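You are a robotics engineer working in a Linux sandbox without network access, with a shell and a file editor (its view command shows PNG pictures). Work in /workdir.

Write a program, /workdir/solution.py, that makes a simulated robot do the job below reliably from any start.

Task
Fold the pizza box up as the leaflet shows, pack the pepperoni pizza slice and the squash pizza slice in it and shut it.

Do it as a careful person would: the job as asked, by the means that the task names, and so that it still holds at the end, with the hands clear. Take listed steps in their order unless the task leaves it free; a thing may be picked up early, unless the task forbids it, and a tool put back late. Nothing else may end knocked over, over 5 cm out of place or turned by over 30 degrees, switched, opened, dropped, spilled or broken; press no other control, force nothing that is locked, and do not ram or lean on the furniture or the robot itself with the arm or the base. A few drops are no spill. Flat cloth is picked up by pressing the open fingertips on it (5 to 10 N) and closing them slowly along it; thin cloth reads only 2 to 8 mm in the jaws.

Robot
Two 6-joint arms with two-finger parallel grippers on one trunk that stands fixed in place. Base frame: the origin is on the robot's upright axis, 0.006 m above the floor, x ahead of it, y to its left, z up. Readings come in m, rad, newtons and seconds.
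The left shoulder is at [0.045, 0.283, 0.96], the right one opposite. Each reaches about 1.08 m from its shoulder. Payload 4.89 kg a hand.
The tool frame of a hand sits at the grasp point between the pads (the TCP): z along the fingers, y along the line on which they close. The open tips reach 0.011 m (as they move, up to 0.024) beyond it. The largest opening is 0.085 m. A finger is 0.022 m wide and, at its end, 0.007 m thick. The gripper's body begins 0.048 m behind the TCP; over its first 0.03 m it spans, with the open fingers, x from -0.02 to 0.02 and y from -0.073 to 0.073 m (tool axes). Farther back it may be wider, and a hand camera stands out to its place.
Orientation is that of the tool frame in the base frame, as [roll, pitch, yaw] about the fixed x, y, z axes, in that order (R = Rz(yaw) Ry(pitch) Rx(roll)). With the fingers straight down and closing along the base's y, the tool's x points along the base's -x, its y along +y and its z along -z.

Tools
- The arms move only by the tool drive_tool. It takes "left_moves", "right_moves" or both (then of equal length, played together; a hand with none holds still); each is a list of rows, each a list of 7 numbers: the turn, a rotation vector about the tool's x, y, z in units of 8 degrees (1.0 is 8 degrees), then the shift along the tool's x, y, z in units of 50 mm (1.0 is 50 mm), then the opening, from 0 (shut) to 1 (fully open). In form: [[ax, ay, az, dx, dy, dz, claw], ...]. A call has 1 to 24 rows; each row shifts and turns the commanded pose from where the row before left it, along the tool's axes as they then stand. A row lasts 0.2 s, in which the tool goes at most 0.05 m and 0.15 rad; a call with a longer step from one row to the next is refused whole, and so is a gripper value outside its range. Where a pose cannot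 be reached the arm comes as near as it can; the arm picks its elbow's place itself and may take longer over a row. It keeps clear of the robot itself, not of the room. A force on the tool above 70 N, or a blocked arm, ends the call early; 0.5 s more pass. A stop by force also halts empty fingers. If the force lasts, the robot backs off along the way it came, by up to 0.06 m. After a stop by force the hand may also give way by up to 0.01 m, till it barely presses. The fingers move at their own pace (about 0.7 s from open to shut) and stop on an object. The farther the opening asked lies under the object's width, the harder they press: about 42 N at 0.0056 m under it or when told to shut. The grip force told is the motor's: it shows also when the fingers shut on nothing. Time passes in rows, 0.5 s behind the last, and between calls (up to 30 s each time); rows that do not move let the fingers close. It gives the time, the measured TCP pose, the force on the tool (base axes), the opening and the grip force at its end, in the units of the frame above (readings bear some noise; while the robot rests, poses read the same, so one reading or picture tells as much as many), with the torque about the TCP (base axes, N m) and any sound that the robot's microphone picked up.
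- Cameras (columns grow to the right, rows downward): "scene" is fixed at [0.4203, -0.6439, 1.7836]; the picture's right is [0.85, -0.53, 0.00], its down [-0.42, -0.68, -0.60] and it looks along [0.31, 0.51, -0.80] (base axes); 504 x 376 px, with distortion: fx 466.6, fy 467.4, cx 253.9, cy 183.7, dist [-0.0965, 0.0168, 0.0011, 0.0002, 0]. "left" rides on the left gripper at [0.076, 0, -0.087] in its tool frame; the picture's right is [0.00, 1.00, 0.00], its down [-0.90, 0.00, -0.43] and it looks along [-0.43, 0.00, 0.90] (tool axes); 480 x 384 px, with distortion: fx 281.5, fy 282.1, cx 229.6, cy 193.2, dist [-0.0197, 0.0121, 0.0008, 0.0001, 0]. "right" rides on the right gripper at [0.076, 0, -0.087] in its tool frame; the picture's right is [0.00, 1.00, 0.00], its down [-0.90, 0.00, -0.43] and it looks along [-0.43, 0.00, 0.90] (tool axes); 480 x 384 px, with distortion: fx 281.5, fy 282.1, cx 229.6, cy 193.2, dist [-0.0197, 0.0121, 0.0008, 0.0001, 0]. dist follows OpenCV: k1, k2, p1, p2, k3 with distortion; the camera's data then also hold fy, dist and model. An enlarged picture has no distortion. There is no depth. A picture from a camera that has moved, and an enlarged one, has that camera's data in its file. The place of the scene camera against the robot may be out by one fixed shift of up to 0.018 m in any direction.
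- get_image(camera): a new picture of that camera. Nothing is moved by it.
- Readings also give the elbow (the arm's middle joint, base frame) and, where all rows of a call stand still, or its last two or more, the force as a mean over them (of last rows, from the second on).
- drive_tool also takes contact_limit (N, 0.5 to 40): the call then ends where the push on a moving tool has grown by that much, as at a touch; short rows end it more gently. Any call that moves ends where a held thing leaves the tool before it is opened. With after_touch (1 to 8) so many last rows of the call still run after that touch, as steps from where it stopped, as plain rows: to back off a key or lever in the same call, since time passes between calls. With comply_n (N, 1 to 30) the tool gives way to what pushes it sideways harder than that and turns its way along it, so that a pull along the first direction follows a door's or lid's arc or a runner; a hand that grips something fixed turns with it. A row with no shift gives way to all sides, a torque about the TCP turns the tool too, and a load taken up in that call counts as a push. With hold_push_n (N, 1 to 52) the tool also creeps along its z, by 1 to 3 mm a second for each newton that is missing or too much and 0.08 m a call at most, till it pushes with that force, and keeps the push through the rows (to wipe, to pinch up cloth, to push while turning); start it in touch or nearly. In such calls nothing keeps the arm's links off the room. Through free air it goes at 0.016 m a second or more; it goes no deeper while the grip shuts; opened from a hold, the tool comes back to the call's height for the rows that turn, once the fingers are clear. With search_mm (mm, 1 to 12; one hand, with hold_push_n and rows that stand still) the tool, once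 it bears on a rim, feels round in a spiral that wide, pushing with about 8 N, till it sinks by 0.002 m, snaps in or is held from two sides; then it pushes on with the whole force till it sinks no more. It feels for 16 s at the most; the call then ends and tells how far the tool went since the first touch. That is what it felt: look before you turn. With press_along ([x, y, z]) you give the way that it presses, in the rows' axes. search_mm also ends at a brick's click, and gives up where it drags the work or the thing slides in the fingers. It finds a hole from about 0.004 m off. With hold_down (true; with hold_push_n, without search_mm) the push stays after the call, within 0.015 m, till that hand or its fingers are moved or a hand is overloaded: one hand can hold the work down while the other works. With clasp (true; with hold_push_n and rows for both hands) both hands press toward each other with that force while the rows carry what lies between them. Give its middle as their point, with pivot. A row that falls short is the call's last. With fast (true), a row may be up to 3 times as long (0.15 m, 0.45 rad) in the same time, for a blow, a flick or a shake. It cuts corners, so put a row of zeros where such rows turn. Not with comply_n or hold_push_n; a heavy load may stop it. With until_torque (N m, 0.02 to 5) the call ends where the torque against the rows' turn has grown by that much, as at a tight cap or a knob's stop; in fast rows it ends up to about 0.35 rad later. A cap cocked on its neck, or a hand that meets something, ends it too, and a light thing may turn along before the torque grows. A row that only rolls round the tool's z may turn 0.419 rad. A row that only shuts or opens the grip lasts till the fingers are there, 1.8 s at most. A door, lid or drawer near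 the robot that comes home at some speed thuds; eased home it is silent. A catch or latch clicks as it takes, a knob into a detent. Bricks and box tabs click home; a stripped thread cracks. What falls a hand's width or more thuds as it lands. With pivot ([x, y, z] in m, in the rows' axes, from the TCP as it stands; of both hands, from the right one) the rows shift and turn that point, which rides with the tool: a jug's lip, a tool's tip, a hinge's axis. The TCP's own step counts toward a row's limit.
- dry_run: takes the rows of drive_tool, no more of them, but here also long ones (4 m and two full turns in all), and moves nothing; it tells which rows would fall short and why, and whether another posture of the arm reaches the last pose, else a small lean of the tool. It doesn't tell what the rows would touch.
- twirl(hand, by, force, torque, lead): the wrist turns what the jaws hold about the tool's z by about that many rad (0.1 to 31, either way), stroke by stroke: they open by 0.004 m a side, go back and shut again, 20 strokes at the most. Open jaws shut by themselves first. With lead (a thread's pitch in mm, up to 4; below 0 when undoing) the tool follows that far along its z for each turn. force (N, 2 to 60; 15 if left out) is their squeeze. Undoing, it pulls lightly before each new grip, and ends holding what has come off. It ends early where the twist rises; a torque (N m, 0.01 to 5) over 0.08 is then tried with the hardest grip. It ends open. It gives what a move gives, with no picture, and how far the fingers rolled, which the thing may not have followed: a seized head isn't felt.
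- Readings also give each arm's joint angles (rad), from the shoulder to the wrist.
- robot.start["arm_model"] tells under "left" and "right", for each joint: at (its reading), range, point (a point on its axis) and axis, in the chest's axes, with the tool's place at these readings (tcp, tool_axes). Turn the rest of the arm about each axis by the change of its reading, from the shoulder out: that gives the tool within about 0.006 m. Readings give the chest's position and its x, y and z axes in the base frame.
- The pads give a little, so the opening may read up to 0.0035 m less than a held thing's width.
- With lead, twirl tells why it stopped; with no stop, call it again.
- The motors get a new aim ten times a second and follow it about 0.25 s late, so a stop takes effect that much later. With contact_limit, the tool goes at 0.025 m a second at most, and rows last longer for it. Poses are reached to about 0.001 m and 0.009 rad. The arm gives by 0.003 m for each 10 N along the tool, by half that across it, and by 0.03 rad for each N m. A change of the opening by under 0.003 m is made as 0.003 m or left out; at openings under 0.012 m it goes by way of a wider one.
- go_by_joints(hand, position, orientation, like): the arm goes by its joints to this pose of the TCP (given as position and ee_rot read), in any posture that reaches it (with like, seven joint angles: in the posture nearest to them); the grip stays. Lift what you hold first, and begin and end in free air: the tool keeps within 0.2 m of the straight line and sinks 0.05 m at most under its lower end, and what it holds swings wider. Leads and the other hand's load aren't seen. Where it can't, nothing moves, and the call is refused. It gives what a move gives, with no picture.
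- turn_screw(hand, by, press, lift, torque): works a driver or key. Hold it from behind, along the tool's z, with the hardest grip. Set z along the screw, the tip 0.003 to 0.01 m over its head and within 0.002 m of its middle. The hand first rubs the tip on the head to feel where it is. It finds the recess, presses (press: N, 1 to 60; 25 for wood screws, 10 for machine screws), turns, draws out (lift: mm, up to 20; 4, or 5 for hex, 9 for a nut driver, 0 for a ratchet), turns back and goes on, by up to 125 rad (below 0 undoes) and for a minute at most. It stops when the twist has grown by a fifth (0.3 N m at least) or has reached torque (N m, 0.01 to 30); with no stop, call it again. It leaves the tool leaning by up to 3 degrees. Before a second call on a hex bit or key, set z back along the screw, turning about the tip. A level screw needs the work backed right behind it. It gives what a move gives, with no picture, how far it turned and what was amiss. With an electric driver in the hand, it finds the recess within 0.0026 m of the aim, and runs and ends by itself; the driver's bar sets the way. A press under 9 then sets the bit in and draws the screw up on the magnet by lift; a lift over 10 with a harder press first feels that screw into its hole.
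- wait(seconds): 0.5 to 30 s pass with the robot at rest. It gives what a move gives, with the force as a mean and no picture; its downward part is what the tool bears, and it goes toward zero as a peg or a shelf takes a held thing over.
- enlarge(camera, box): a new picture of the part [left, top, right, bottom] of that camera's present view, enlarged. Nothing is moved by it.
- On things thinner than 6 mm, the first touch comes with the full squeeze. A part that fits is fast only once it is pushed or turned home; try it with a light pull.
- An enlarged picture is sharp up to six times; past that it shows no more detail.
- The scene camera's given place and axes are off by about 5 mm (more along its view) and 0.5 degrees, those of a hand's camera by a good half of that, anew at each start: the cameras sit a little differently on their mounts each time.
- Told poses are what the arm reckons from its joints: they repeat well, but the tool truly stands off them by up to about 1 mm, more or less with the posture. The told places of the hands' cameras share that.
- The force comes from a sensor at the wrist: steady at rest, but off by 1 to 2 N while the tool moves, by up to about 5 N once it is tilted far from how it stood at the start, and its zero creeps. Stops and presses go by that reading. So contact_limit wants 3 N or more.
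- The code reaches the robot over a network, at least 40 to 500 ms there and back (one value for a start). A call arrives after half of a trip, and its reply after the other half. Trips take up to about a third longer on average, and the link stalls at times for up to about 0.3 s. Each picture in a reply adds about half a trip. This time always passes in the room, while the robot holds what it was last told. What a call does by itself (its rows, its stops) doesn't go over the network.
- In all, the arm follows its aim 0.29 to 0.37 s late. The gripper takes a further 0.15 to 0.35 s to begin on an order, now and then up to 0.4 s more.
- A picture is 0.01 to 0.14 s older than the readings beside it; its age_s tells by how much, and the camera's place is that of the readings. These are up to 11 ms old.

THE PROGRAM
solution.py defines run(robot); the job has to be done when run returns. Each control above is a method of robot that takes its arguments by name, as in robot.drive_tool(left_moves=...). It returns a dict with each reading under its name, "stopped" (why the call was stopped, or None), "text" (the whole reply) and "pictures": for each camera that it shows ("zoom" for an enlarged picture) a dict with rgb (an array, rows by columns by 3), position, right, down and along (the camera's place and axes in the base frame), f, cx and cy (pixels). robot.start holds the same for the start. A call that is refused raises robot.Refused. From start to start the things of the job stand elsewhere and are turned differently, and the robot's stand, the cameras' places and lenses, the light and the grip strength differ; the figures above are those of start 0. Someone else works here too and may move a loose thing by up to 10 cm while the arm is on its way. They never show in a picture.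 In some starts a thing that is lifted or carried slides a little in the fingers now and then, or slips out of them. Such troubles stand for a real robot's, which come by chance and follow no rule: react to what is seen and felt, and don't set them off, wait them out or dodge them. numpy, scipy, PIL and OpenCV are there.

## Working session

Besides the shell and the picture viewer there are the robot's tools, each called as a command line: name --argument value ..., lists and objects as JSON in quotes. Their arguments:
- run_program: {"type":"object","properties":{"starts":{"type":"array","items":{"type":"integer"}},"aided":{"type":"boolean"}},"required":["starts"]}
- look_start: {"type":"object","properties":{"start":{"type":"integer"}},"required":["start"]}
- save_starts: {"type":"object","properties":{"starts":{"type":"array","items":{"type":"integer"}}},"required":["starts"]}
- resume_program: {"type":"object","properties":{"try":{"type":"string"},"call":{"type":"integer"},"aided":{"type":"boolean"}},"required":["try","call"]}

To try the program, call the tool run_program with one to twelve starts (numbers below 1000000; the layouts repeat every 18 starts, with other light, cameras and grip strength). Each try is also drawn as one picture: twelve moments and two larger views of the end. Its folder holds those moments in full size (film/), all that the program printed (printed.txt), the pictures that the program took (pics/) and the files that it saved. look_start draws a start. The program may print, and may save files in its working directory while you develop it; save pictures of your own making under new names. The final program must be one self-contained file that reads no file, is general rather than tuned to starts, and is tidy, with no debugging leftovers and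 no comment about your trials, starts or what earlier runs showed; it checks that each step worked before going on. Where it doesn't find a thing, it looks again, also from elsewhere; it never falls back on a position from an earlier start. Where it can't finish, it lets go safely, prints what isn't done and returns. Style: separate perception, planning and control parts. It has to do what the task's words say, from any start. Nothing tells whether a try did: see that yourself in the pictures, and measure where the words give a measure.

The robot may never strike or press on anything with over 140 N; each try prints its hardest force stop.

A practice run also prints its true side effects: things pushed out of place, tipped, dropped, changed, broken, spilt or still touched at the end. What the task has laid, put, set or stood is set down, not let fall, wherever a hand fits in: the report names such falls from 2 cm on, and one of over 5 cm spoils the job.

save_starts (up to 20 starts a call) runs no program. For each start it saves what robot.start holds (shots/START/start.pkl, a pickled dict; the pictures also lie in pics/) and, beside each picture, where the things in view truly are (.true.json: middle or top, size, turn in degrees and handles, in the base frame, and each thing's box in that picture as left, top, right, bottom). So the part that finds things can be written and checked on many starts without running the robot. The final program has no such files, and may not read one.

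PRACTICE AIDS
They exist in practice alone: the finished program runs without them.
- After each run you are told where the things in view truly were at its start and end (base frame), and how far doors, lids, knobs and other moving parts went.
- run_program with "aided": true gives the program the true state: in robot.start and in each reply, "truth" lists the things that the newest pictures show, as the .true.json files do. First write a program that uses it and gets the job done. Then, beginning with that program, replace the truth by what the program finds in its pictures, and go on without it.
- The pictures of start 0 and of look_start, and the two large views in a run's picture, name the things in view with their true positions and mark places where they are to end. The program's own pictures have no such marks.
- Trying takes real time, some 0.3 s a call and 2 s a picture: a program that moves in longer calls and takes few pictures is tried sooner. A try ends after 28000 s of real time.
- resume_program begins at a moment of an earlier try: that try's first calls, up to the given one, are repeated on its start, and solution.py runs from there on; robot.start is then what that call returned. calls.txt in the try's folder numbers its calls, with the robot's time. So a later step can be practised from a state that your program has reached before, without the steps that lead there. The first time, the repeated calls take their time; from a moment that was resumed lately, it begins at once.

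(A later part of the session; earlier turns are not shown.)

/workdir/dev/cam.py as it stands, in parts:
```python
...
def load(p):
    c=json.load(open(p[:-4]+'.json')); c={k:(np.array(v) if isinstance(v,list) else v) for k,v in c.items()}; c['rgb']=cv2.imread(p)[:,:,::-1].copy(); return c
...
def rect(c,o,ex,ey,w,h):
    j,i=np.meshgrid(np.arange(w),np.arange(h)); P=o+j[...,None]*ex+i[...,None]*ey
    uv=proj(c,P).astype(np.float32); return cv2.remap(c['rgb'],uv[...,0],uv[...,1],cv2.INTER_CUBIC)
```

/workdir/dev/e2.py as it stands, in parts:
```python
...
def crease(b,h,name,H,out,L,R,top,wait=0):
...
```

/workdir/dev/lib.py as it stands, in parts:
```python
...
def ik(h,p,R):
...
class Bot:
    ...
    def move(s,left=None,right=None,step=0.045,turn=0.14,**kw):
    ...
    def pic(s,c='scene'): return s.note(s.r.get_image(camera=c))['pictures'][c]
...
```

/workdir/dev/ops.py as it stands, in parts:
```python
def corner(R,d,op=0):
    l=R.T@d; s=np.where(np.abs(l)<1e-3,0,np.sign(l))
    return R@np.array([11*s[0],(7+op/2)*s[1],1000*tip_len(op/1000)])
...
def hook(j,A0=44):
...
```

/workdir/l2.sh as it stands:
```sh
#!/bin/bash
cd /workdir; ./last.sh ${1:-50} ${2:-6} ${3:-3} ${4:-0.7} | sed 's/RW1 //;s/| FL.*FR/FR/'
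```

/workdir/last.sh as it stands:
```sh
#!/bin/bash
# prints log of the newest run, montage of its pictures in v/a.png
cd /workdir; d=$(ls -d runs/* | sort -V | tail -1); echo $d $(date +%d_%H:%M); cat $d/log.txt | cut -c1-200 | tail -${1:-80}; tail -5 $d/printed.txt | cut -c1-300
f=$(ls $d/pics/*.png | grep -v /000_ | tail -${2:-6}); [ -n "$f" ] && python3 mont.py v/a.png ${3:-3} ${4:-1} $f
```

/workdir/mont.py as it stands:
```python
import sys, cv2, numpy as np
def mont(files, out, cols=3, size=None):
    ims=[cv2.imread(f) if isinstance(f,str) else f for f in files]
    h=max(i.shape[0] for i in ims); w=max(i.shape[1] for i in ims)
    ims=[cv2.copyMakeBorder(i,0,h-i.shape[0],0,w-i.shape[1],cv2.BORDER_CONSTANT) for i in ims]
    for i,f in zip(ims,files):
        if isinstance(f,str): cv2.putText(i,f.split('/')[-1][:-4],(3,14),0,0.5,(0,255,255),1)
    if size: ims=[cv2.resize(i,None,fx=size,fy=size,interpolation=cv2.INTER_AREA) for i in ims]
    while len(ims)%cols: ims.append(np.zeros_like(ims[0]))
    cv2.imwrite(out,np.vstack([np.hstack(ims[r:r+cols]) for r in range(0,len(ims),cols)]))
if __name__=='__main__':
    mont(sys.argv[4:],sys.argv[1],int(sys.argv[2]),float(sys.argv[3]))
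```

resume_program --try "017_start8" --call 111 --aided true

```text
start 8: the program ran to its end; ended at 245 s after 21 calls; force stops 6, the hardest at 83 N; side effects: pizza box is still touched; pizza box inner is still touched; picture: runs/020_start8/film.png
truly, at the start (base frame, m): pizza box middle [0.808, -0.02, 0.736], turned -6.0 degrees; pepperoni pizza slice middle [0.927, -0.413, 0.754], turned 24.0 degrees; pizza box inside top [0.808, -0.019, 0.737], turned -6.0 degrees; squash pizza slice middle [0.893, -0.319, 0.754], turned 17.0 degrees; pizza box left back ear middle [0.712, 0.107, 0.736], turned to 0.0 degrees (shut 90.0, open 0.0); pizza box left side middle [0.698, -0.008, 0.736], turned to 0.0 degrees (shut 90.0, open 0.0); pizza box left lid wing middle [0.734, 0.219, 0.736], turned to 0.0 degrees (shut 90.0, open 0.0); pizza box left front ear middle [0.685, -0.125, 0.736], turned to -0.0 degrees (shut 90.0, open 0.0); pizza box back wall middle [0.821, 0.095, 0.736], turned to -0.0 degrees (shut 90.0, open 0.0); pizza box lid middle [0.834, 0.204, 0.736], turned to 0.0 degrees (shut 90.0, open 0.0); pizza box front wall middle [0.795, -0.135, 0.736], turned to -0.0 degrees (shut 90.0, open 0.0); pizza box inner wall middle [0.789, -0.189, 0.736], turned to 0.0 degrees (shut 90.0, open 0.0); pizza box wall top middle [0.792, -0.163, 0.736], turned to -0.0 degrees (shut 90.0, open 0.0)
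truly, at the end (base frame, m): pizza box middle [0.666, -0.03, 0.736], turned 1.0 degrees; pepperoni pizza slice middle [0.927, -0.413, 0.754], turned 24.0 degrees; pizza box inside top [0.666, -0.028, 0.737], turned 1.0 degrees; squash pizza slice middle [0.893, -0.319, 0.754], turned 17.0 degrees; pizza box inner wall middle [0.668, -0.104, 0.798], turned to 6.2 degrees (shut 90.0, open 0.0); pizza box wall top middle [0.668, -0.128, 0.785], turned to 65.8 degrees (shut 90.0, open 0.0); pizza box front wall middle [0.668, -0.126, 0.76], turned to 78.9 degrees (shut 90.0, open 0.0); pizza box left side middle [0.576, -0.032, 0.76], turned to 81.2 degrees (shut 90.0, open 0.0); pizza box left front ear middle [0.607, -0.12, 0.764], turned to 87.7 degrees (shut 90.0, open 0.0); pizza box right side middle [0.756, -0.028, 0.76], turned to 81.5 degrees (shut 90.0, open 0.0); pizza box right front ear middle [0.729, -0.118, 0.764], turned to 87.3 degrees (shut 90.0, open 0.0); pizza box left back ear middle [0.6, 0.058, 0.764], turned to 88.0 degrees (shut 90.0, open 0.0); pizza box right back ear middle [0.727, 0.061, 0.764], turned to 88.8 degrees (shut 90.0, open 0.0); pizza box back wall middle [0.663, 0.086, 0.736], turned to 0.0 degrees (shut 90.0, open 0.0); pizza box lid middle [0.661, 0.197, 0.736], turned to -0.0 degrees (shut 90.0, open 0.0); pizza box left lid wing middle [0.56, 0.197, 0.736], turned to 0.0 degrees (shut 90.0, open 0.0)
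truly, parts that move: pizza box left back ear turns from 90 (shut) to 0 (open) degrees: 0 at the start, 0 to 88 on the way, 88 at the end; pizza box left side turns from 90 (shut) to 0 (open) degrees: 0 at the start, 0 to 91.7 on the way, 81.2 at the end; pizza box left lid wing turns from 90 (shut) to 0 (open) degrees: 0 at the start, 0 to 0 on the way, 0 at the end; pizza box left front ear turns from 90 (shut) to 0 (open) degrees: -0 at the start, -0 to 123.7 on the way, 87.7 at the end; pizza box back wall turns from 90 (shut) to 0 (open) degrees: -0 at the start, -0 to -0 on the way, 0 at the end; pizza box lid turns from 90 (shut) to 0 (open) degrees: 0 at the start, 0 to 0 on the way, -0 at the end; pizza box front wall turns from 90 (shut) to 0 (open) degrees: -0 at the start, -0 to 93.6 on the way, 78.9 at the end; pizza box inner wall turns from 90 (shut) to 0 (open) degrees: 0 at the start, 0 to 16.2 on the way, 6.2 at the end
```

```bash
cd /workdir && ./l2.sh 40 4 4 0.6
```

```text
runs/020_start8 03_22:56
78 LS69 RS75 LF102 RF98 RB89 FW88 WT49 IW3 | [0.661, -0.029, 0.736] 1.0 0 FR [ 1.5 -1.6  0.7]
flat LS80 RS82 LF123 RF114 RB89 FW94 WT62 IW16 | [0.661, -0.029, 0.736] 1.0 0 FR [ -8.6 -16.3  23.7]
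drag LS89 RS88 LF119 RF107 RB89 FW88 WT82 IW14 | [0.661, -0.029, 0.736] 1.0 0 FR [-3.4  1.8 10.6]
droop 20 LS92 RS90 LF124 RF111 RB89 FW91 WT83 IW13 | [0.661, -0.028, 0.736] 1.0 0 FR [-2.7 -9.9 16.6]
droop 30 LS92 RS90 LF124 RF111 RB89 FW91 WT83 IW13 | [0.661, -0.028, 0.736] 1.0 0 FR [ -6.4 -14.   27.8]
OFF right [ 0.0016 -0.0038  0.0191]
droop 40 LS92 RS90 LF123 RF111 RB89 FW92 WT83 IW13 | [0.661, -0.028, 0.736] 1.0 0 FR [ -8.3 -16.1  40.8]
OFF right [ 0.0016 -0.0029  0.025 ]
droop 50 LS92 RS90 LF123 RF111 RB89 FW92 WT83 IW13 | [0.661, -0.028, 0.736] 1.0 0 FR [-13.1 -15.6  53.4]
OFF right [ 0.0017 -0.0013  0.0317]
droop 60 LS92 RS90 LF122 RF111 RB89 FW92 WT83 IW13 | [0.661, -0.028, 0.736] 1.0 0 FR [-14.2 -10.9  66.1]
  >> stops so far: 1, the hardest at 77 N
  >> stopped in row 2 (right hand): the force on the tool passed its limit at 77 N (the readings are from after the
droop 70 LS91 RS89 LF120 RF97 RB89 FW91 WT84 IW11 | [0.662, -0.028, 0.736] 1.0 0 FR [-3.3 -1.4  6.3]
  >> stops so far: 2, the hardest at 77 N
  >> stopped in row 11 (right hand): the force on the tool passed its limit at 76 N (the readings are from after th
droop 80 LS91 RS89 LF117 RF92 RB89 FW90 WT85 IW12 | [0.663, -0.028, 0.736] 1.0 0 FR [-2.6 -1.3  4.9]
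  >> stops so far: 3, the hardest at 80 N
  >> stopped in row 11 (right hand): the force on the tool passed its limit at 80 N (the readings are from after th
droop 90 LS91 RS89 LF115 RF91 RB89 FW89 WT86 IW12 | [0.664, -0.028, 0.736] 1.0 0 FR [-1.4 -1.4  4.8]
  >> stops so far: 4, the hardest at 80 N
  >> stopped in row 11 (right hand): the force on the tool passed its limit at 78 N (the readings are from after th
droop 96 LS92 RS89 LF114 RF91 RB89 FW89 WT87 IW12 | [0.665, -0.029, 0.736] 1.0 0 FR [-2.  -2.3  5.1]
  >> stops so far: 5, the hardest at 80 N
  >> stopped in row 11 (right hand): the force on the tool passed its limit at 77 N (the readings are from after th
droop 102 LS92 RS89 LF111 RF90 RB89 FW88 WT88 IW12 | [0.665, -0.03, 0.736] 1.0 0 FR [-1.5 -2.4  5. ]
held LS92 RS89 LF111 RF90 RB89 FW88 WT88 IW12 | [0.665, -0.03, 0.736] 1.0 0 FR [-1.2 -1.9  4.4]
  >> stops so far: 6, the hardest at 83 N
  >> stopped in row 6 (right hand): the force on the tool passed its limit at 83 N (the readings are from after the
  >> stops so far: 6, the hardest at 83 N
free LS81 RS82 LF88 RF87 RB89 FW79 WT66 IW6 | [0.666, -0.03, 0.736] 1.0 0 FR [-0.5 -1.  -0.3]
```

View /workdir/v/a.png

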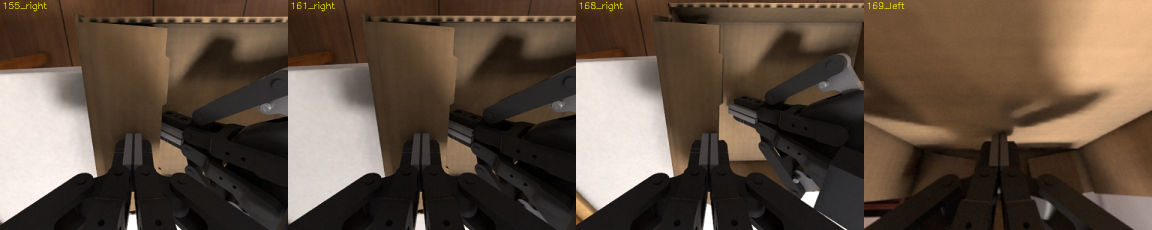

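```bash
cd /workdir
cat > dev/lay.py <<'EOF'
import json,glob,numpy as np
EDGE={0:(.59,-.092),1:(.712,0),2:(.5775,.048),3:(.6585,.1),4:(.6335,.064),5:(.6335,.072),6:(.5655,-.108),7:(.6,-.008),8:(.6075,-.064),9:(.631,-.068),10:(.6,-.1),11:(.641,.02),12:(.6505,.112),13:(.5875,-.112),14:(.602,-.004),15:(.616,-.108),16:(.655,-.112),17:(.5515,.02)}
def truth(i):
    T={}
    for f in glob.glob(f'/workdir/shots/{i}/pics/*.true.json'):
        d=json.load(open(f))
        for t in (d if isinstance(d,list) else d['things']): T[t['name']]=t
    return T
EOF
cat > /tmp/l.py <<'EOF'
import sys; sys.path[:0]=['dev','.']
from lay import *; from cam import *; from mont import mont
ims=[]; K={}
for i in range(18):
    T=truth(i); b=T['pizza box']; x0,s=EDGE[i]; K[i]=(b['centre'][0],b['centre'][1],x0,s)
    c=load(f'shots/{i}/pics/000_scene.png'); k=.005
    im=rect(c,np.array([1.25,.75,b['centre'][2]]),np.array([0,-k,0]),np.array([-k,0,0]),300,165)[:,:,::-1].copy()
    a=-np.arctan(s); R=np.array([[np.cos(a),-np.sin(a)],[np.sin(a),np.cos(a)]])
    P=np.array([(85,-195),(85,-147),(135,-147),(135,142),(121,290),(64,352)]); P=np.vstack([P,P[::-1]*[-1,1]])/1000
    W=(P+[.05,-.03])@R.T+[x0,0]; cv2.polylines(im,[np.int32(np.c_[(.75-W[:,1])/k,(1.25-W[:,0])/k])],True,(0,255,0)); cv2.putText(im,str(i),(3,160),0,.5,(0,255,255))
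    ims.append(im)
mont(ims,'v/b.png',4); print(K)
EOF
python3 /tmp/l.py
```

```text
{0: (0.807, 0.09, 0.59, -0.092), 1: (0.854, -0.034, 0.712, 0), 2: (0.754, -0.165, 0.5775, 0.048), 3: (0.782, -0.147, 0.6585, 0.1), 4: (0.779, -0.059, 0.6335, 0.064), 5: (0.759, -0.118, 0.6335, 0.072), 6: (0.752, 0.1, 0.5655, -0.108), 7: (0.744, -0.084, 0.6, -0.008), 8: (0.808, -0.02, 0.6075, -0.064), 9: (0.777, -0.021, 0.631, -0.068), 10: (0.81, 0.094, 0.6, -0.1), 11: (0.82, -0.015, 0.641, 0.02), 12: (0.864, -0.084, 0.6505, 0.112), 13: (0.807, 0.05, 0.5875, -0.112), 14: (0.754, -0.02, 0.602, -0.004), 15: (0.741, 0.014, 0.616, -0.108), 16: (0.799, 0.129, 0.655, -0.112), 17: (0.77, 0.101, 0.5515, 0.02)}
```

View /workdir/v/b.png

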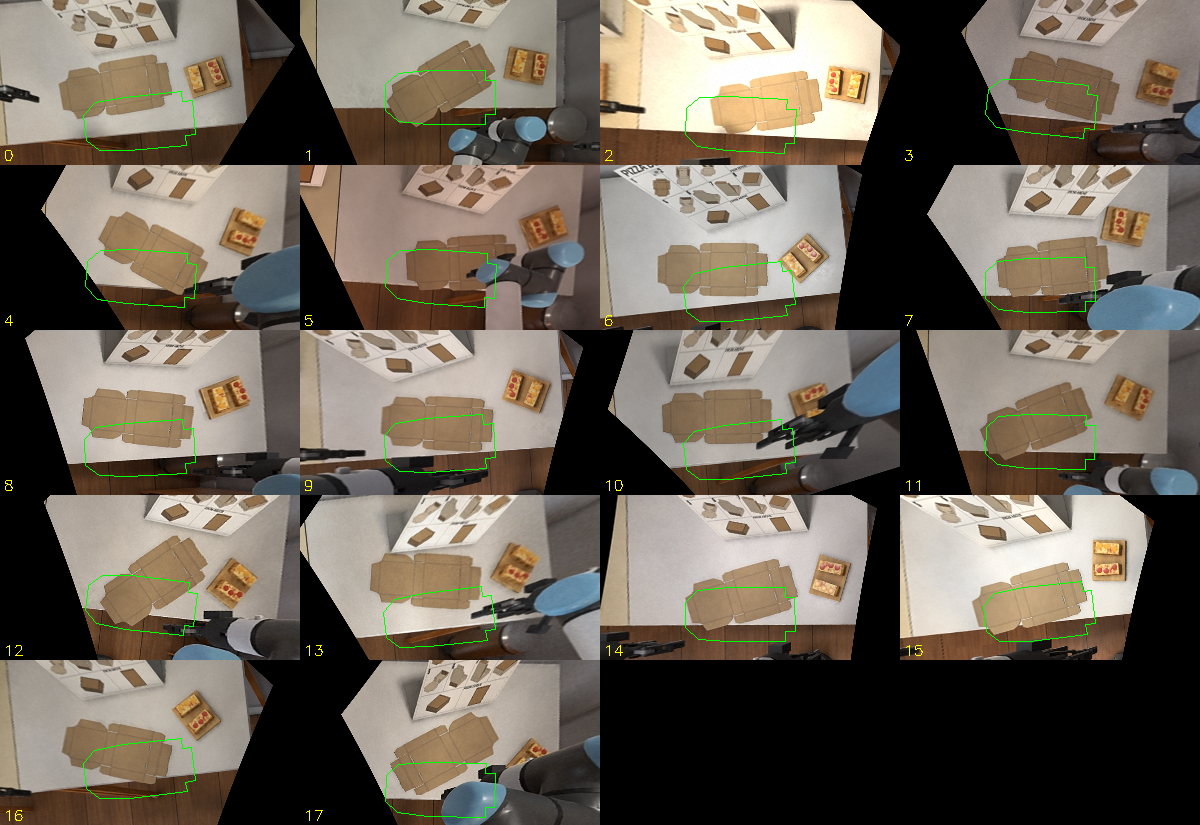

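```bash
mkdir -p /workdir/src && cd /workdir && cat > src/1_geometry.py <<'EOF'
"""Folds a pizza box, packs two slices in it and shuts it.

Flat card cannot be picked off a table, so the blank is first slid out over the table's near
edge, where a finger gets under its flaps. Card springs back, so each crease is folded well
past a right angle and held there. Lengths are in mm, angles in degrees, forces in N.
"""
from collections import namedtuple

import cv2
import numpy as np
from scipy import ndimage
from scipy.optimize import least_squares
from scipy.spatial.transform import Rotation

# ======================================================================== geometry

X, Y, Z = np.eye(3)
Pose = namedtuple("Pose", "p R gap")  # TCP, tool axes, opening of the jaws

# The blank, in its own frame: origin in the middle of the base, y toward the lid,
# x away from the robot.
CARD = 3.0
SIDE_X, SIDE_H = 86.5, 48.5
EAR_Y = 88.2
WALL_Y, WALL_H, WALL_TOP, INNER_H = 91.5, 48.0, 7.0, 45.4
LID_Y, LID_L, FLAP_H = WALL_Y + WALL_H, 173.3, 39.0
WING_X, WING_H = 82.1, 39.0

MAX_GAP = 85.0
TIP = 24.0  # shut fingertips beyond the TCP
PAD_HALF = 11.0  # half a finger's width
TIP_RADIUS = 12.5  # the shut fingers, seen along the tool's x, are a rod with a round end


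def vec(*v):
    return np.array(v, float)


def unit(v):
    return np.asarray(v, float) / np.linalg.norm(v)


def sin(a):
    return np.sin(np.radians(a))


def cos(a):
    return np.cos(np.radians(a))


def heading(v):
    return float(np.degrees(np.arctan2(v[1], v[0])))


def wrap(a, period=360.0):
    return (a + period / 2) % period - period / 2


def rot(axis, angle):
    return Rotation.from_rotvec(unit(axis) * np.radians(angle)).as_matrix()


def tool(fingers, camera):
    """Tool axes with the fingers along one direction and the camera toward another."""
    z = unit(fingers)
    x = unit(camera - z * (camera @ z))
    return np.column_stack([x, np.cross(z, x), z])


def tip_reach(gap):
    """How far the fingertips stand beyond the TCP at this opening."""
    return TIP - 0.8 * (57 - np.sqrt(57 ** 2 - (gap / 2 - 2.7) ** 2))


def tip_on(point, R, gap=0.0):
    """The pose that puts the lowest part of the fingertips on a point."""
    down = np.sign(np.round(R.T @ -Z, 3))
    return Pose(point - R @ vec(PAD_HALF * down[0], (6.5 + gap / 2) * down[1], tip_reach(gap)), R, gap)


def shifted(pose, by):
    return pose._replace(p=pose.p + by)


class Place:
    """A level frame in the room. With side = -1 it is mirrored: its y runs to the right."""

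    def __init__(self, origin, yaw, side=1):
        self.origin, self.yaw, self.side = np.array(origin, float), yaw, side
        self.mirror = np.diag([1.0, side, 1.0])
        self.axes = rot(Z, yaw) @ self.mirror

    def point(self, p):
        return self.origin + np.asarray(p, float) @ self.axes.T

    def local(self, p):
        return (p - self.origin) @ self.axes

    def pose(self, pose):
        return Pose(self.point(pose.p), self.axes @ pose.R @ self.mirror, pose.gap)

    def moved(self, dx=0.0, dy=0.0, dyaw=0.0, dz=0.0):
        return Place(self.origin + vec(dx, dy, dz), self.yaw + dyaw, self.side)

EOF
cat > src/4_control.py <<'EOF'

# ======================================================================== control


class Trouble(Exception):
    """A step did not work."""


class Dropped(Trouble):
    """What a hand carried has left it."""


class Arms:
    """Moves the hands along paths of poses in the base frame and keeps their readings."""

    def __init__(self, robot):
        self.robot, self.reading = robot, robot.start
        self.aim = {hand: self.measured(hand) for hand in ("left", "right")}

    def measured(self, hand):
        r = self.reading
        return Pose(1000 * np.array(r[hand + "_position"]),
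                    Rotation.from_euler("xyz", r[hand + "_ee_rot"]).as_matrix(),
                    min(1000 * r[hand + "_opening"], MAX_GAP))

    def force(self, hand):
        return np.array(self.reading[hand + "_contact_force"])

    def resync(self, hands):
        for hand in hands:
            self.aim[hand] = self.measured(hand)._replace(gap=self.aim[hand].gap)

    def wait(self, seconds):
        self.reading = self.robot.wait(seconds=seconds)

    def subdivide(self, paths, step):
        """Cuts paths with equally many poses into steps that are short enough for one row."""
        steps, last = [], self.aim
        for poses in zip(*paths.values()):
            goal = dict(zip(paths, poses))
            turn = {h: Rotation.from_matrix(last[h].R.T @ goal[h].R).as_rotvec() for h in paths}
            count = int(max(max(np.linalg.norm(goal[h].p - last[h].p) / step,
                                np.linalg.norm(turn[h]) / 0.14) for h in paths)) + 1
            for t in np.arange(1, count + 1) / count:
                steps.append({h: Pose(last[h].p + t * (goal[h].p - last[h].p),
                                      last[h].R @ Rotation.from_rotvec(t * turn[h]).as_matrix(),
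                                      goal[h].gap) for h in paths})
            last = goal
        return steps

    @staticmethod
    def row(a, b):
        turn = Rotation.from_matrix(a.R.T @ b.R).as_rotvec(degrees=True) / 8
        return [float(v) for v in (*turn, *(a.R.T @ (b.p - a.p) / 50), np.clip(b.gap / MAX_GAP, 0, 1))]

    def drive(self, paths, step=45.0, carrying=False, **options):
        """Follows the paths. Returns True where a touch that was asked for ended the move."""
        steps = self.subdivide(paths, step)
        while steps:
            batch, steps = steps[:24], steps[24:]
            rows = {hand + "_moves": [self.row(a[hand], b[hand]) for a, b in zip([self.aim] + batch, batch)]
                    for hand in paths}
            self.reading = self.robot.drive_tool(**rows, **options)
            self.aim = {**self.aim, **batch[-1]}
            stopped = self.reading["stopped"]
            if stopped:
                self.resync(self.aim)
                if "left the tool" in stopped:
                    if carrying:
                        raise Dropped(stopped)
                    miss = [sum(np.linalg.norm(s[h].p - self.aim[h].p) for h in paths) for s in batch]
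                    steps = batch[int(np.argmin(miss)):] + steps
                elif "as was asked" in stopped:
                    return True
                else:
                    raise Trouble(stopped)
            elif "out of reach" in self.reading["text"]:
                self.resync([h for h in paths if h + " hand out of reach" in self.reading["text"]])
                if any(np.linalg.norm(self.aim[h].p - batch[-1][h].p) > 3 for h in paths):
                    raise Trouble("a pose is out of reach")
            elif "hold_push_n" in options:
                self.resync(paths)
        return False

    def press(self, hands, force, way=-Z):
        """Hands that nearly touch bear down, and keep doing so till they are moved."""
        along = self.aim[hands[0]].R.T @ unit(way)
        self.drive({hand: [self.aim[hand]] * 5 for hand in hands},
                   hold_push_n=force, hold_down=True, press_along=[float(v) for v in along])

EOF
cat > src/3_planning.py <<'EOF'

# ======================================================================== planning
# Poses and paths in the frame of the box. The "front" hand is the one on the front wall's
# side, the "back" hand the one on the lid's side; `end` is -1 for the one, +1 for the other.

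EDGE_X = -42.0  # where the table's edge runs under the box while it is folded


def upright(end, lean=0.0, reach=0.0):
    """Fingers down, camera to the hand's own end; the wrist leans that way and toward the robot."""
    return rot(Y, -reach) @ rot(X, -end * lean) @ tool(-Z, end * Y)


def on_long_flap(hinge, length, angle, R):
    """Shut fingers bearing on the outside of a side or wing that stands at this angle."""
    out = np.sign(hinge[0]) * X
    along, normal = out * cos(angle) + Z * sin(angle), out * sin(angle) - Z * cos(angle)
    shaft = unit(-R[:, 2] * (1, 0, 1))
    edge = hinge + length * along + CARD / 2 * normal
    if shaft @ normal > 0:
        centre = edge - 10 * along + TIP_RADIUS * normal
    else:
        centre = edge - 10 * shaft + TIP_RADIUS * (out * shaft[2] - Z * (shaft @ out))
    return Pose(centre - TIP_RADIUS * R[:, 2], R, 0.0)


def long_flap_path(hinge, length, angles, end):
    """A near flap is met from below, with the fingers slanted; they come upright on the way."""
    slant = (45, 10) if hinge[0] < 0 else (0, 0)
    return [on_long_flap(hinge, length, a, upright(end, 10, np.interp(a, (45, 100), slant))) for a in angles]


def tilt_path(hinge, length, angles, end):
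    """Fingers under the near edge swing the whole blank up about a far crease."""
    near = hinge * (-1, 1, 1)
    return [shifted(on_long_flap(near, length, a, upright(end, 0, 50)), hinge - near) for a in angles]


def end_flap_path(hinge_y, half_width, radius, angles):
    """Slanted fingers swing the front wall or the lid's flap by its overhanging corner."""
    end, path = np.sign(hinge_y), []
    R = upright(end, 0, 45)
    for a in angles:
        contact = vec(-half_width, hinge_y + end * (radius * cos(a) + CARD / 2 * sin(a)),
                      radius * sin(a) - CARD / 2 * cos(a))
        tip = contact + (vec(14, end * 8, -31) if a < 90 else vec(14, end * PAD_HALF, 4.6))
        path.append(Pose(tip - TIP * R[:, 2], R, 0.0))
    return path


def ear_path(side, end, angles):
    R, path = upright(end), []
    for a in angles:
        along, normal = vec(-side * sin(a), end * cos(a), 0), vec(side * cos(a), end * sin(a), 0)
        girth = max(abs(normal) @ vec(6.5, PAD_HALF, 0), abs(normal) @ vec(TIP_RADIUS, 7, 0))
        tip = vec(side * (SIDE_X + 4), end * EAR_Y, 22) + 36 * along + (girth + CARD / 2) * normal
        path.append(Pose(tip + TIP * Z, R, 0.0))
    return path


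def wall_point(wall, top, inner, along):
    """A point on the inner wall, given the angles of the front wall's three creases."""
    def way(a):
        return vec(0, -cos(a), sin(a))
    return -WALL_Y * Y + WALL_H * way(wall) + WALL_TOP * way(wall + top) + along * way(wall + top + inner)


def wall_grip(wall, top, inner, gap, depth):
    """Jaws astride the inner wall from its free edge, with the tips `depth` short of its crease."""
    return Pose(wall_point(wall, top, inner, depth + TIP), rot(X, -(wall + top + inner)) @ tool(Y, -X), gap)

EOF
cat > src/5_job.py <<'EOF'

# ======================================================================== the job

FRONT, BACK = -1, 1
SET_TIME = 4.0  # seconds for which a fold is held, so that the crease takes


class Job:
    def __init__(self, robot):
        self.arms = Arms(robot)
        self.box = None

    # ---- moves in the frame of the box

    def hand(self, end):
        return "left" if end * self.box.side > 0 else "right"

    def at(self, end):
        aim = self.arms.aim[self.hand(end)]
        return Pose(self.box.local(aim.p), self.box.axes.T @ aim.R @ self.box.mirror, aim.gap)

    def go(self, end, *poses, **options):
        return self.arms.drive({self.hand(end): [self.box.pose(p) for p in poses]}, **options)

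    def hop(self, end, goal, height=110.0):
        """The way to a pose over the top of the box."""
        return [shifted(p, max(0.0, height - p.p[2]) * Z) for p in (self.at(end), goal)] + [goal]

    def hold(self, end, x, y, R, force=18.0):
        spot = tip_on(vec(x, y, CARD / 2), R)
        self.go(end, *self.hop(end, shifted(spot, 12 * Z)), shifted(spot, 6 * Z), shifted(spot, 2 * Z))
        self.arms.press([self.hand(end)], force, vec(-0.2, 0, -1))

    def withdraw(self, end):
        self.go(end, *self.hop(end, Pose(vec(-40, 60 + end * 260, 150), upright(end, 10), 0.0))[:2])

    # ---- steps

    def slide(self, goal):
        spots = {FRONT: tip_on(vec(10, -30, CARD / 2), upright(FRONT, 25)),
                 BACK: tip_on(vec(30, 200, CARD / 2), upright(BACK, 25))}
        self.arms.drive({self.hand(e): [self.box.pose(p) for p in self.hop(e, shifted(s, 12 * Z)) + [shifted(s, 6 * Z), shifted(s, 2 * Z)]]
                         for e, s in spots.items()})
        self.arms.press([self.hand(e) for e in spots], 6.0)
        down = {e: shifted(self.at(e), -3 * Z) for e in spots}
        shift, turn = goal.origin - self.box.origin, goal.yaw - self.box.yaw
        way = [self.box.moved(t * shift[0], t * shift[1], t * turn) for t in np.linspace(0, 1, 5)]
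        self.arms.drive({self.hand(e): [w.pose(down[e]) for w in way] for e in spots}, step=14)
        self.box = goal
        self.arms.drive({self.hand(e): [goal.pose(shifted(down[e], 40 * Z))] for e in spots})

    def start_far_flap(self, presser, hinge, lift_y, reach):
        """Pins a far flap to the table and tilts the blank, so that the flap stands up a little afterward."""
        R = rot(X, -presser * 15) @ rot(Z, presser * 25) @ tool(-Z, X)
        self.hold(presser, hinge[0] + 24, hinge[1], R, 20.0)
        pivot, length = vec(hinge[0], lift_y, 0), hinge[0] + reach
        up = tilt_path(pivot, length, np.linspace(-3, 58, 9), -presser)
        self.go(-presser, *self.hop(-presser, shifted(up[0], -30 * X)))
        self.go(-presser, *up, step=20)
        self.arms.wait(SET_TIME)
        self.go(-presser, *up[::-1], shifted(up[0], -30 * X), step=30)

    def fold_long_flap(self, hinge, length, start, stop):
        path = long_flap_path(hinge, length, np.linspace(start, stop, 12), BACK)
        self.go(BACK, *self.hop(BACK, shifted(path[0], np.sign(hinge[0]) * 20 * X)))
        self.go(BACK, *path, step=14)
        self.arms.wait(SET_TIME)
        self.go(BACK, *long_flap_path(hinge, length, np.linspace(stop - 15, 65, 5), BACK), step=20)

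    def fold_ear(self, side, end, stop):
        path = ear_path(side, end, np.linspace(-25, stop, 11))
        self.go(end, *self.hop(end, path[0], 90))
        self.go(end, *path, step=16)
        self.arms.wait(SET_TIME)
        self.go(end, *ear_path(side, end, np.linspace(stop - 20, 75, 4)))

    def stand_sides(self):
        for side in (1, -1):
            out, home = (Pose(vec(side * x, -60, 30 + TIP), upright(FRONT, 15), 0.0) for x in (135, SIDE_X + 14))
            self.go(FRONT, *self.hop(FRONT, out, 95))
            self.go(FRONT, home, home, out, step=12)

    def fold_sides_and_ears(self):
        self.start_far_flap(FRONT, vec(SIDE_X, 0, 0), 30, SIDE_X + SIDE_H)
        self.locate()
        self.hold(FRONT, 0, -15, upright(FRONT, 35))
        self.locate()
        self.fold_long_flap(vec(-SIDE_X, 30, 0), SIDE_H, -8, 148)
        self.fold_long_flap(vec(SIDE_X, 30, 0), SIDE_H, 30, 148)
        for side in (1, -1):
            self.fold_ear(side, BACK, 160)
        self.withdraw(FRONT)
        self.locate()
        self.hold(BACK, 0, -10, upright(BACK, 30))
        for side in (1, -1):
            self.fold_ear(side, FRONT, 140)
        self.stand_sides()

    def crease_front_wall(self):
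        path = end_flap_path(-WALL_Y, 84, 62, np.linspace(-8, 80, 8))
        self.go(FRONT, *self.hop(FRONT, shifted(path[0], -45 * X)))
        self.go(FRONT, *path, step=16)
        self.arms.wait(SET_TIME)
        self.go(FRONT, *path[:2:-1], shifted(path[3], -45 * X))
        self.locate()
        self.go(FRONT, *self.hop(FRONT, wall_grip(45, 2, 0, 34, 60), 140), wall_grip(45, 2, 0, 34, -5))
        self.go(FRONT, wall_grip(45, 2, 0, 0, -5))
        self.go(FRONT, *[wall_grip(a, b, 0, 0, -5) for a, b in ((40, 15), (33, 35), (25, 55), (18, 75), (12, 92))])
        self.arms.wait(SET_TIME)
        self.go(FRONT, *[wall_grip(a, b, 0, 0, -5) for a, b in ((22, 76), (32, 60), (42, 48))])
        self.go(FRONT, wall_grip(42, 48, 0, 20, -5))
        self.go(FRONT, wall_grip(42, 48, 0, 20, 60))

EOF
cat > dev/hook.py <<'EOF'

# ---------------- development hooks
import sys
np.set_printoptions(precision=1, suppress=True, linewidth=200)
_LOG=open('log.txt','w')
def log(*a): print(*a,file=_LOG,flush=True)
TRUTH={}; VERBOSE=[True]
AB={'left side':'LS','right side':'RS','left front ear':'LF','right front ear':'RF','left back ear':'LB','right back ear':'RB','front wall':'FW','wall top':'WT','inner wall':'IW','back wall':'BW','lid':'LD','left lid wing':'LW','right lid wing':'RW','lid flap':'FL'}
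EDGES={0:(0.807,0.09,0.59,-0.092),1:(0.854,-0.034,0.712,0),2:(0.754,-0.165,0.5775,0.048),3:(0.782,-0.147,0.6585,0.1),4:(0.779,-0.059,0.6335,0.064),5:(0.759,-0.118,0.6335,0.072),6:(0.752,0.1,0.5655,-0.108),7:(0.744,-0.084,0.6,-0.008),8:(0.808,-0.02,0.6075,-0.064),9:(0.777,-0.021,0.631,-0.068),10:(0.81,0.094,0.6,-0.1),11:(0.82,-0.015,0.641,0.02),12:(0.864,-0.084,0.6505,0.112),13:(0.807,0.05,0.5875,-0.112),14:(0.754,-0.02,0.602,-0.004),15:(0.741,0.014,0.616,-0.108),16:(0.799,0.129,0.655,-0.112),17:(0.77,0.101,0.5515,0.02)}
class Spy:
    """logs every call: only the hinge angles / box pose that changed"""
    def __init__(s,robot):
        s._r=robot; s.start=robot.start; s.Refused=robot.Refused; s.n=0; s.seen={}; s.note(robot.start,'start',{})
    def note(s,r,name,kw):
        for t in r.get('truth') or []: TRUTH[t['name'].replace('pizza box ','')]=dict(t,t=s.n)
        out=[]
        for k,v in AB.items():
            if k in TRUTH and abs(TRUTH[k]['now']-s.seen.get(k,0))>1.5: s.seen[k]=TRUTH[k]['now']; out.append(f"{v}{s.seen[k]:.0f}")
        for k in ('pizza box','pepperoni pizza slice','squash pizza slice'):
            if k in TRUTH:
                b=TRUTH[k]; q=np.array([*(1000*np.array(b['centre'])),b['yaw'],b.get('tilt',0)])
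                if np.abs(q-s.seen.get(k,0)).max()>1.2: s.seen[k]=q; out.append(k[:3]+str(np.int32(np.round(q)).tolist()).replace(' ',''))
        for h in ('left','right'):
            if h+'_moves' in kw:
                f=np.array(r[h+'_contact_force'])
                if np.linalg.norm(f)>4: out.append(h[0].upper()+str(np.int32(np.round(f)).tolist()).replace(' ',''))
                if r[h+'_grasp_force']>1.5 and r[h+'_opening']>.001: out.append(f"grip {1000*r[h+'_opening']:.1f}/{r[h+'_grasp_force']}")
        if name in ('drive_tool','wait'):
            out+=['>>'+l[:90] for l in r['text'].split('\n') if not l.startswith(('clock','left_','right_','chest','left joints','right joints'))]
        f=sys._getframe(2)
        while f.f_back and f.f_code.co_name in ('drive','go','press','wait','call','<lambda>','both','shot'): f=f.f_back
        if out and VERBOSE[0]: log(s.n,f.f_code.co_name[:14],' '.join(out))
    def __getattr__(s,name):
        def call(**kw):
            r=getattr(s._r,name)(**kw); s.n+=1; s.note(r,name,kw); return r
        return call
def true_box():
    T=TRUTH; b=T['pizza box']; c=1000*np.array(b['centre'])
    M={'left side':(-86.5,0),'right side':(86.5,0),'front wall':(0,-91.5),'back wall':(0,91.5)}
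    if abs(T.get('back wall',{'now':0})['now'])<2: M.update({'lid':(0,139.4),'lid flap':(0,312.7),'left lid wing':(-82.1,226.4),'right lid wing':(82.1,226.4)})
    ks=[k for k in M if k in T and T[k]['t']==b['t']]
    a=np.array([0]+[complex(*M[k]) for k in ks]); w=np.array([complex(*c[:2])]+[1000*complex(*T[k]['pivot'][:2]) for k in ks])
    q=((w-w.mean())*np.conj(a-a.mean())).sum()+3000*np.exp(1j*np.radians(b['yaw'])); q/=abs(q); o=w.mean()-q*a.mean(); yaw=np.degrees(np.angle(q))
    return Place((o.real,o.imag,1000*np.mean(b['foot_top_z']+[b['centre'][2]])),wrap(yaw,180),1 if abs(yaw)<90 else -1)
def true_goal(box,y0):
    e=min(EDGES.values(),key=lambda e:np.hypot(e[0]*1000-box.origin[0],e[1]*1000-box.origin[1]))
    edge=Place((1000*e[2],0,box.origin[2]),-np.degrees(np.arctan(e[3])),box.side)
    return Place(edge.point((-EDGE_X,y0,0)),edge.yaw,box.side)
def aided(robot):
    j=Job(Spy(robot))
    for h,a in j.arms.aim.items():
        if a.gap<2: j.arms.aim[h]=a._replace(gap=0.0)
    def locate(*a,**k): j.box=true_box()
    j.locate=locate; locate(); j.pic=lambda c: j.arms.robot.get_image(camera=c if isinstance(c,str) else j.hand(c))
    return j
EOF
cat > build.sh <<'EOF'
#!/bin/bash
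# ./build.sh [dev/hook.py dev/eN.py]
cd /workdir; cat src/*.py "$@" > solution.py; python3 -m py_compile solution.py
EOF
cat > dev/e8.py <<'EOF'
def run(robot):
    j=aided(robot)
    g=true_goal(j.box,-130 if j.box.side<0 else (20 if j.box.origin[1]>80 else -30)); log('goal',g.origin,g.yaw)
    j.slide(g); j.locate(); log(j.box.origin,j.box.yaw)
    j.fold_sides_and_ears(); j.pic('scene')
    j.crease_front_wall(); j.pic(FRONT)
EOF
./build.sh dev/hook.py dev/e8.py
```

```text
(no output)
```

run_program --starts '[1]' --aided true

```text
start 1: the program crashed; ended at 14 s after 5 calls; force stops 0; side effects: none; picture: runs/021_start1/film.png
truly, at the start (base frame, m): pizza box middle [0.854, -0.034, 0.749], turned 30.0 degrees; pepperoni pizza slice middle [0.896, -0.441, 0.767], turned -7.0 degrees; pizza box inside top [0.853, -0.033, 0.75], turned 30.0 degrees; squash pizza slice middle [0.915, -0.342, 0.767], turned -14.0 degrees; pizza box left lid wing middle [0.651, 0.114, 0.749], turned to 0.0 degrees (shut 90.0, open 0.0); pizza box left back ear middle [0.7, 0.01, 0.749], turned to 0.0 degrees (shut 90.0, open 0.0); pizza box lid middle [0.74, 0.161, 0.749], turned to -0.0 degrees (shut 90.0, open 0.0); pizza box lid flap middle [0.687, 0.253, 0.749], turned to 0.0 degrees (shut 90.0, open 0.0); pizza box back wall middle [0.796, 0.066, 0.749], turned to -0.0 degrees (shut 90.0, open 0.0); pizza box left side middle [0.758, -0.09, 0.749], turned to 0.0 degrees (shut 90.0, open 0.0); pizza box right lid wing middle [0.826, 0.215, 0.749], turned to 0.0 degrees (shut 90.0, open 0.0)
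truly, at the end (base frame, m): pizza box middle [0.813, -0.032, 0.749], turned 18.0 degrees; pepperoni pizza slice middle [0.896, -0.441, 0.767], turned -7.0 degrees; pizza box inside top [0.812, -0.031, 0.75], turned 18.0 degrees; squash pizza slice middle [0.915, -0.342, 0.767], turned -14.0 degrees; pizza box lid middle [0.744, 0.183, 0.749], turned to 0.0 degrees (shut 90.0, open 0.0); pizza box right lid wing middle [0.839, 0.217, 0.749], turned to 0.0 degrees (shut 90.0, open 0.0); pizza box back wall middle [0.778, 0.078, 0.749], turned to -0.0 degrees (shut 90.0, open 0.0); pizza box right side middle [0.918, 0.001, 0.749], turned to 0.0 degrees (shut 90.0, open 0.0); pizza box right back ear middle [0.883, 0.111, 0.749], turned to 0.0 degrees (shut 90.0, open 0.0); pizza box lid flap middle [0.712, 0.284, 0.749], turned to 0.0 degrees (shut 90.0, open 0.0); pizza box left lid wing middle [0.647, 0.156, 0.749], turned to 0.0 degrees (shut 90.0, open 0.0); pizza box right front ear middle [0.954, -0.111, 0.749], turned to 0.0 degrees (shut 90.0, open 0.0); pizza box front wall middle [0.848, -0.143, 0.749], turned to 0.0 degrees (shut 90.0, open 0.0); pizza box left back ear middle [0.673, 0.044, 0.749], turned to 0.0 degrees (shut 90.0, open 0.0); pizza box wall top middle [0.856, -0.169, 0.749], turned to -0.0 degrees (shut 90.0, open 0.0); pizza box inner wall middle [0.864, -0.195, 0.749], turned to -0.0 degrees (shut 90.0, open 0.0)
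truly, parts that move: pizza box left lid wing turns from 90 (shut) to 0 (open) degrees: 0 at the start, 0 to 0 on the way, 0 at the end; pizza box left back ear turns from 90 (shut) to 0 (open) degrees: 0 at the start, 0 to 0 on the way, 0 at the end; pizza box lid turns from 90 (shut) to 0 (open) degrees: -0 at the start, -0 to -0 on the way, 0 at the end; pizza box lid flap turns from 90 (shut) to 0 (open) degrees: 0 at the start, 0 to 0 on the way, 0 at the end; pizza box back wall turns from 90 (shut) to 0 (open) degrees: -0 at the start, -0 to -0 on the way, -0 at the end; pizza box left side turns from 90 (shut) to 0 (open) degrees: 0 at the start, 0 to 0 on the way, 0 at the end; pizza box right lid wing turns from 90 (shut) to 0 (open) degrees: 0 at the start, 0 to 0 on the way, 0 at the end; pizza box front wall turns from 90 (shut) to 0 (open) degrees: -0 at the start, -0 to -0 on the way, 0 at the end
Traceback (most recent call last):
  File "solution.py", line 438, in run
    j.fold_sides_and_ears(); j.pic('scene')
    ~~~~~~~~~~~~~~~~~~~~~^^
  File "solution.py", line 349, in fold_sides_and_ears
    self.start_far_flap(FRONT, vec(SIDE_X, 0, 0), 30, SIDE_X + SIDE_H)
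    ~~~~~~~~~~~~~~~~~~~^^^^^^^^^^^^^^^^^^^^^^^^^^^^^^^^^^^^^^^^^^^^^^^
  File "solution.py", line 320, in start_far_flap
    self.hold(presser, hinge[0] + 24, hinge[1], R, 20.0)
    ~~~~~~~~~^^^^^^^^^^^^^^^^^^^^^^^^^^^^^^^^^^^^^^^^^^^
  File "solution.py", line 296, in hold
    self.go(end, *self.hop(end, shifted(spot, 12 * Z)), shifted(spot, 6 * Z), shifted(spot, 2 * Z))
    ~~~~~~~^^^^^^^^^^^^^^^^^^^^^^^^^^^^^^^^^^^^^^^^^^^^^^^^^^^^^^^^^^^^^^^^^^^^^^^^^^^^^^^^^^^^^^^^
  File "solution.py", line 288, in go
    return self.arms.drive({self.hand(end): [self.box.pose(p) for p in poses]}, **options)
           ~~~~~~~~~~~~~~~^^^^^^^^^^^^^^^^^^^^^^^^^^^^^^^^^^^^^^^^^^^^^^^^^^^^^^^^^^^^^^^^
  File "solution.py", line 255, in drive
    raise Trouble("a pose is out of reach")
<run_path>.Trouble: a pose is out of reach
```

```bash
cd /workdir && ./last.sh 80 2 2 0.8
```

```text
runs/021_start1 03_22:59
0 aided piz[854,-34,749,30,0] pep[896,-441,767,-7,0] squ[915,-342,767,-14,0]
goal [754.  -30.  748.7] -0.0
2 slide L[-1,-2,6] R[-1,-1,6]
3 slide piz[813,-32,749,18,0] L[-5,0,11] R[6,0,10]
[812.6 -32.2 748.7] 17.53017605127289
5 hold >>right hand out of reach, approached as far as the arm can: row 12 (row 12: joint 3 at its 
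    return self.arms.drive({self.hand(end): [self.box.pose(p) for p in poses]}, **options)
           ~~~~~~~~~~~~~~~^^^^^^^^^^^^^^^^^^^^^^^^^^^^^^^^^^^^^^^^^^^^^^^^^^^^^^^^^^^^^^^^
  File "solution.py", line 255, in drive
    raise Trouble("a pose is out of reach")
<run_path>.Trouble: a pose is out of reach
```

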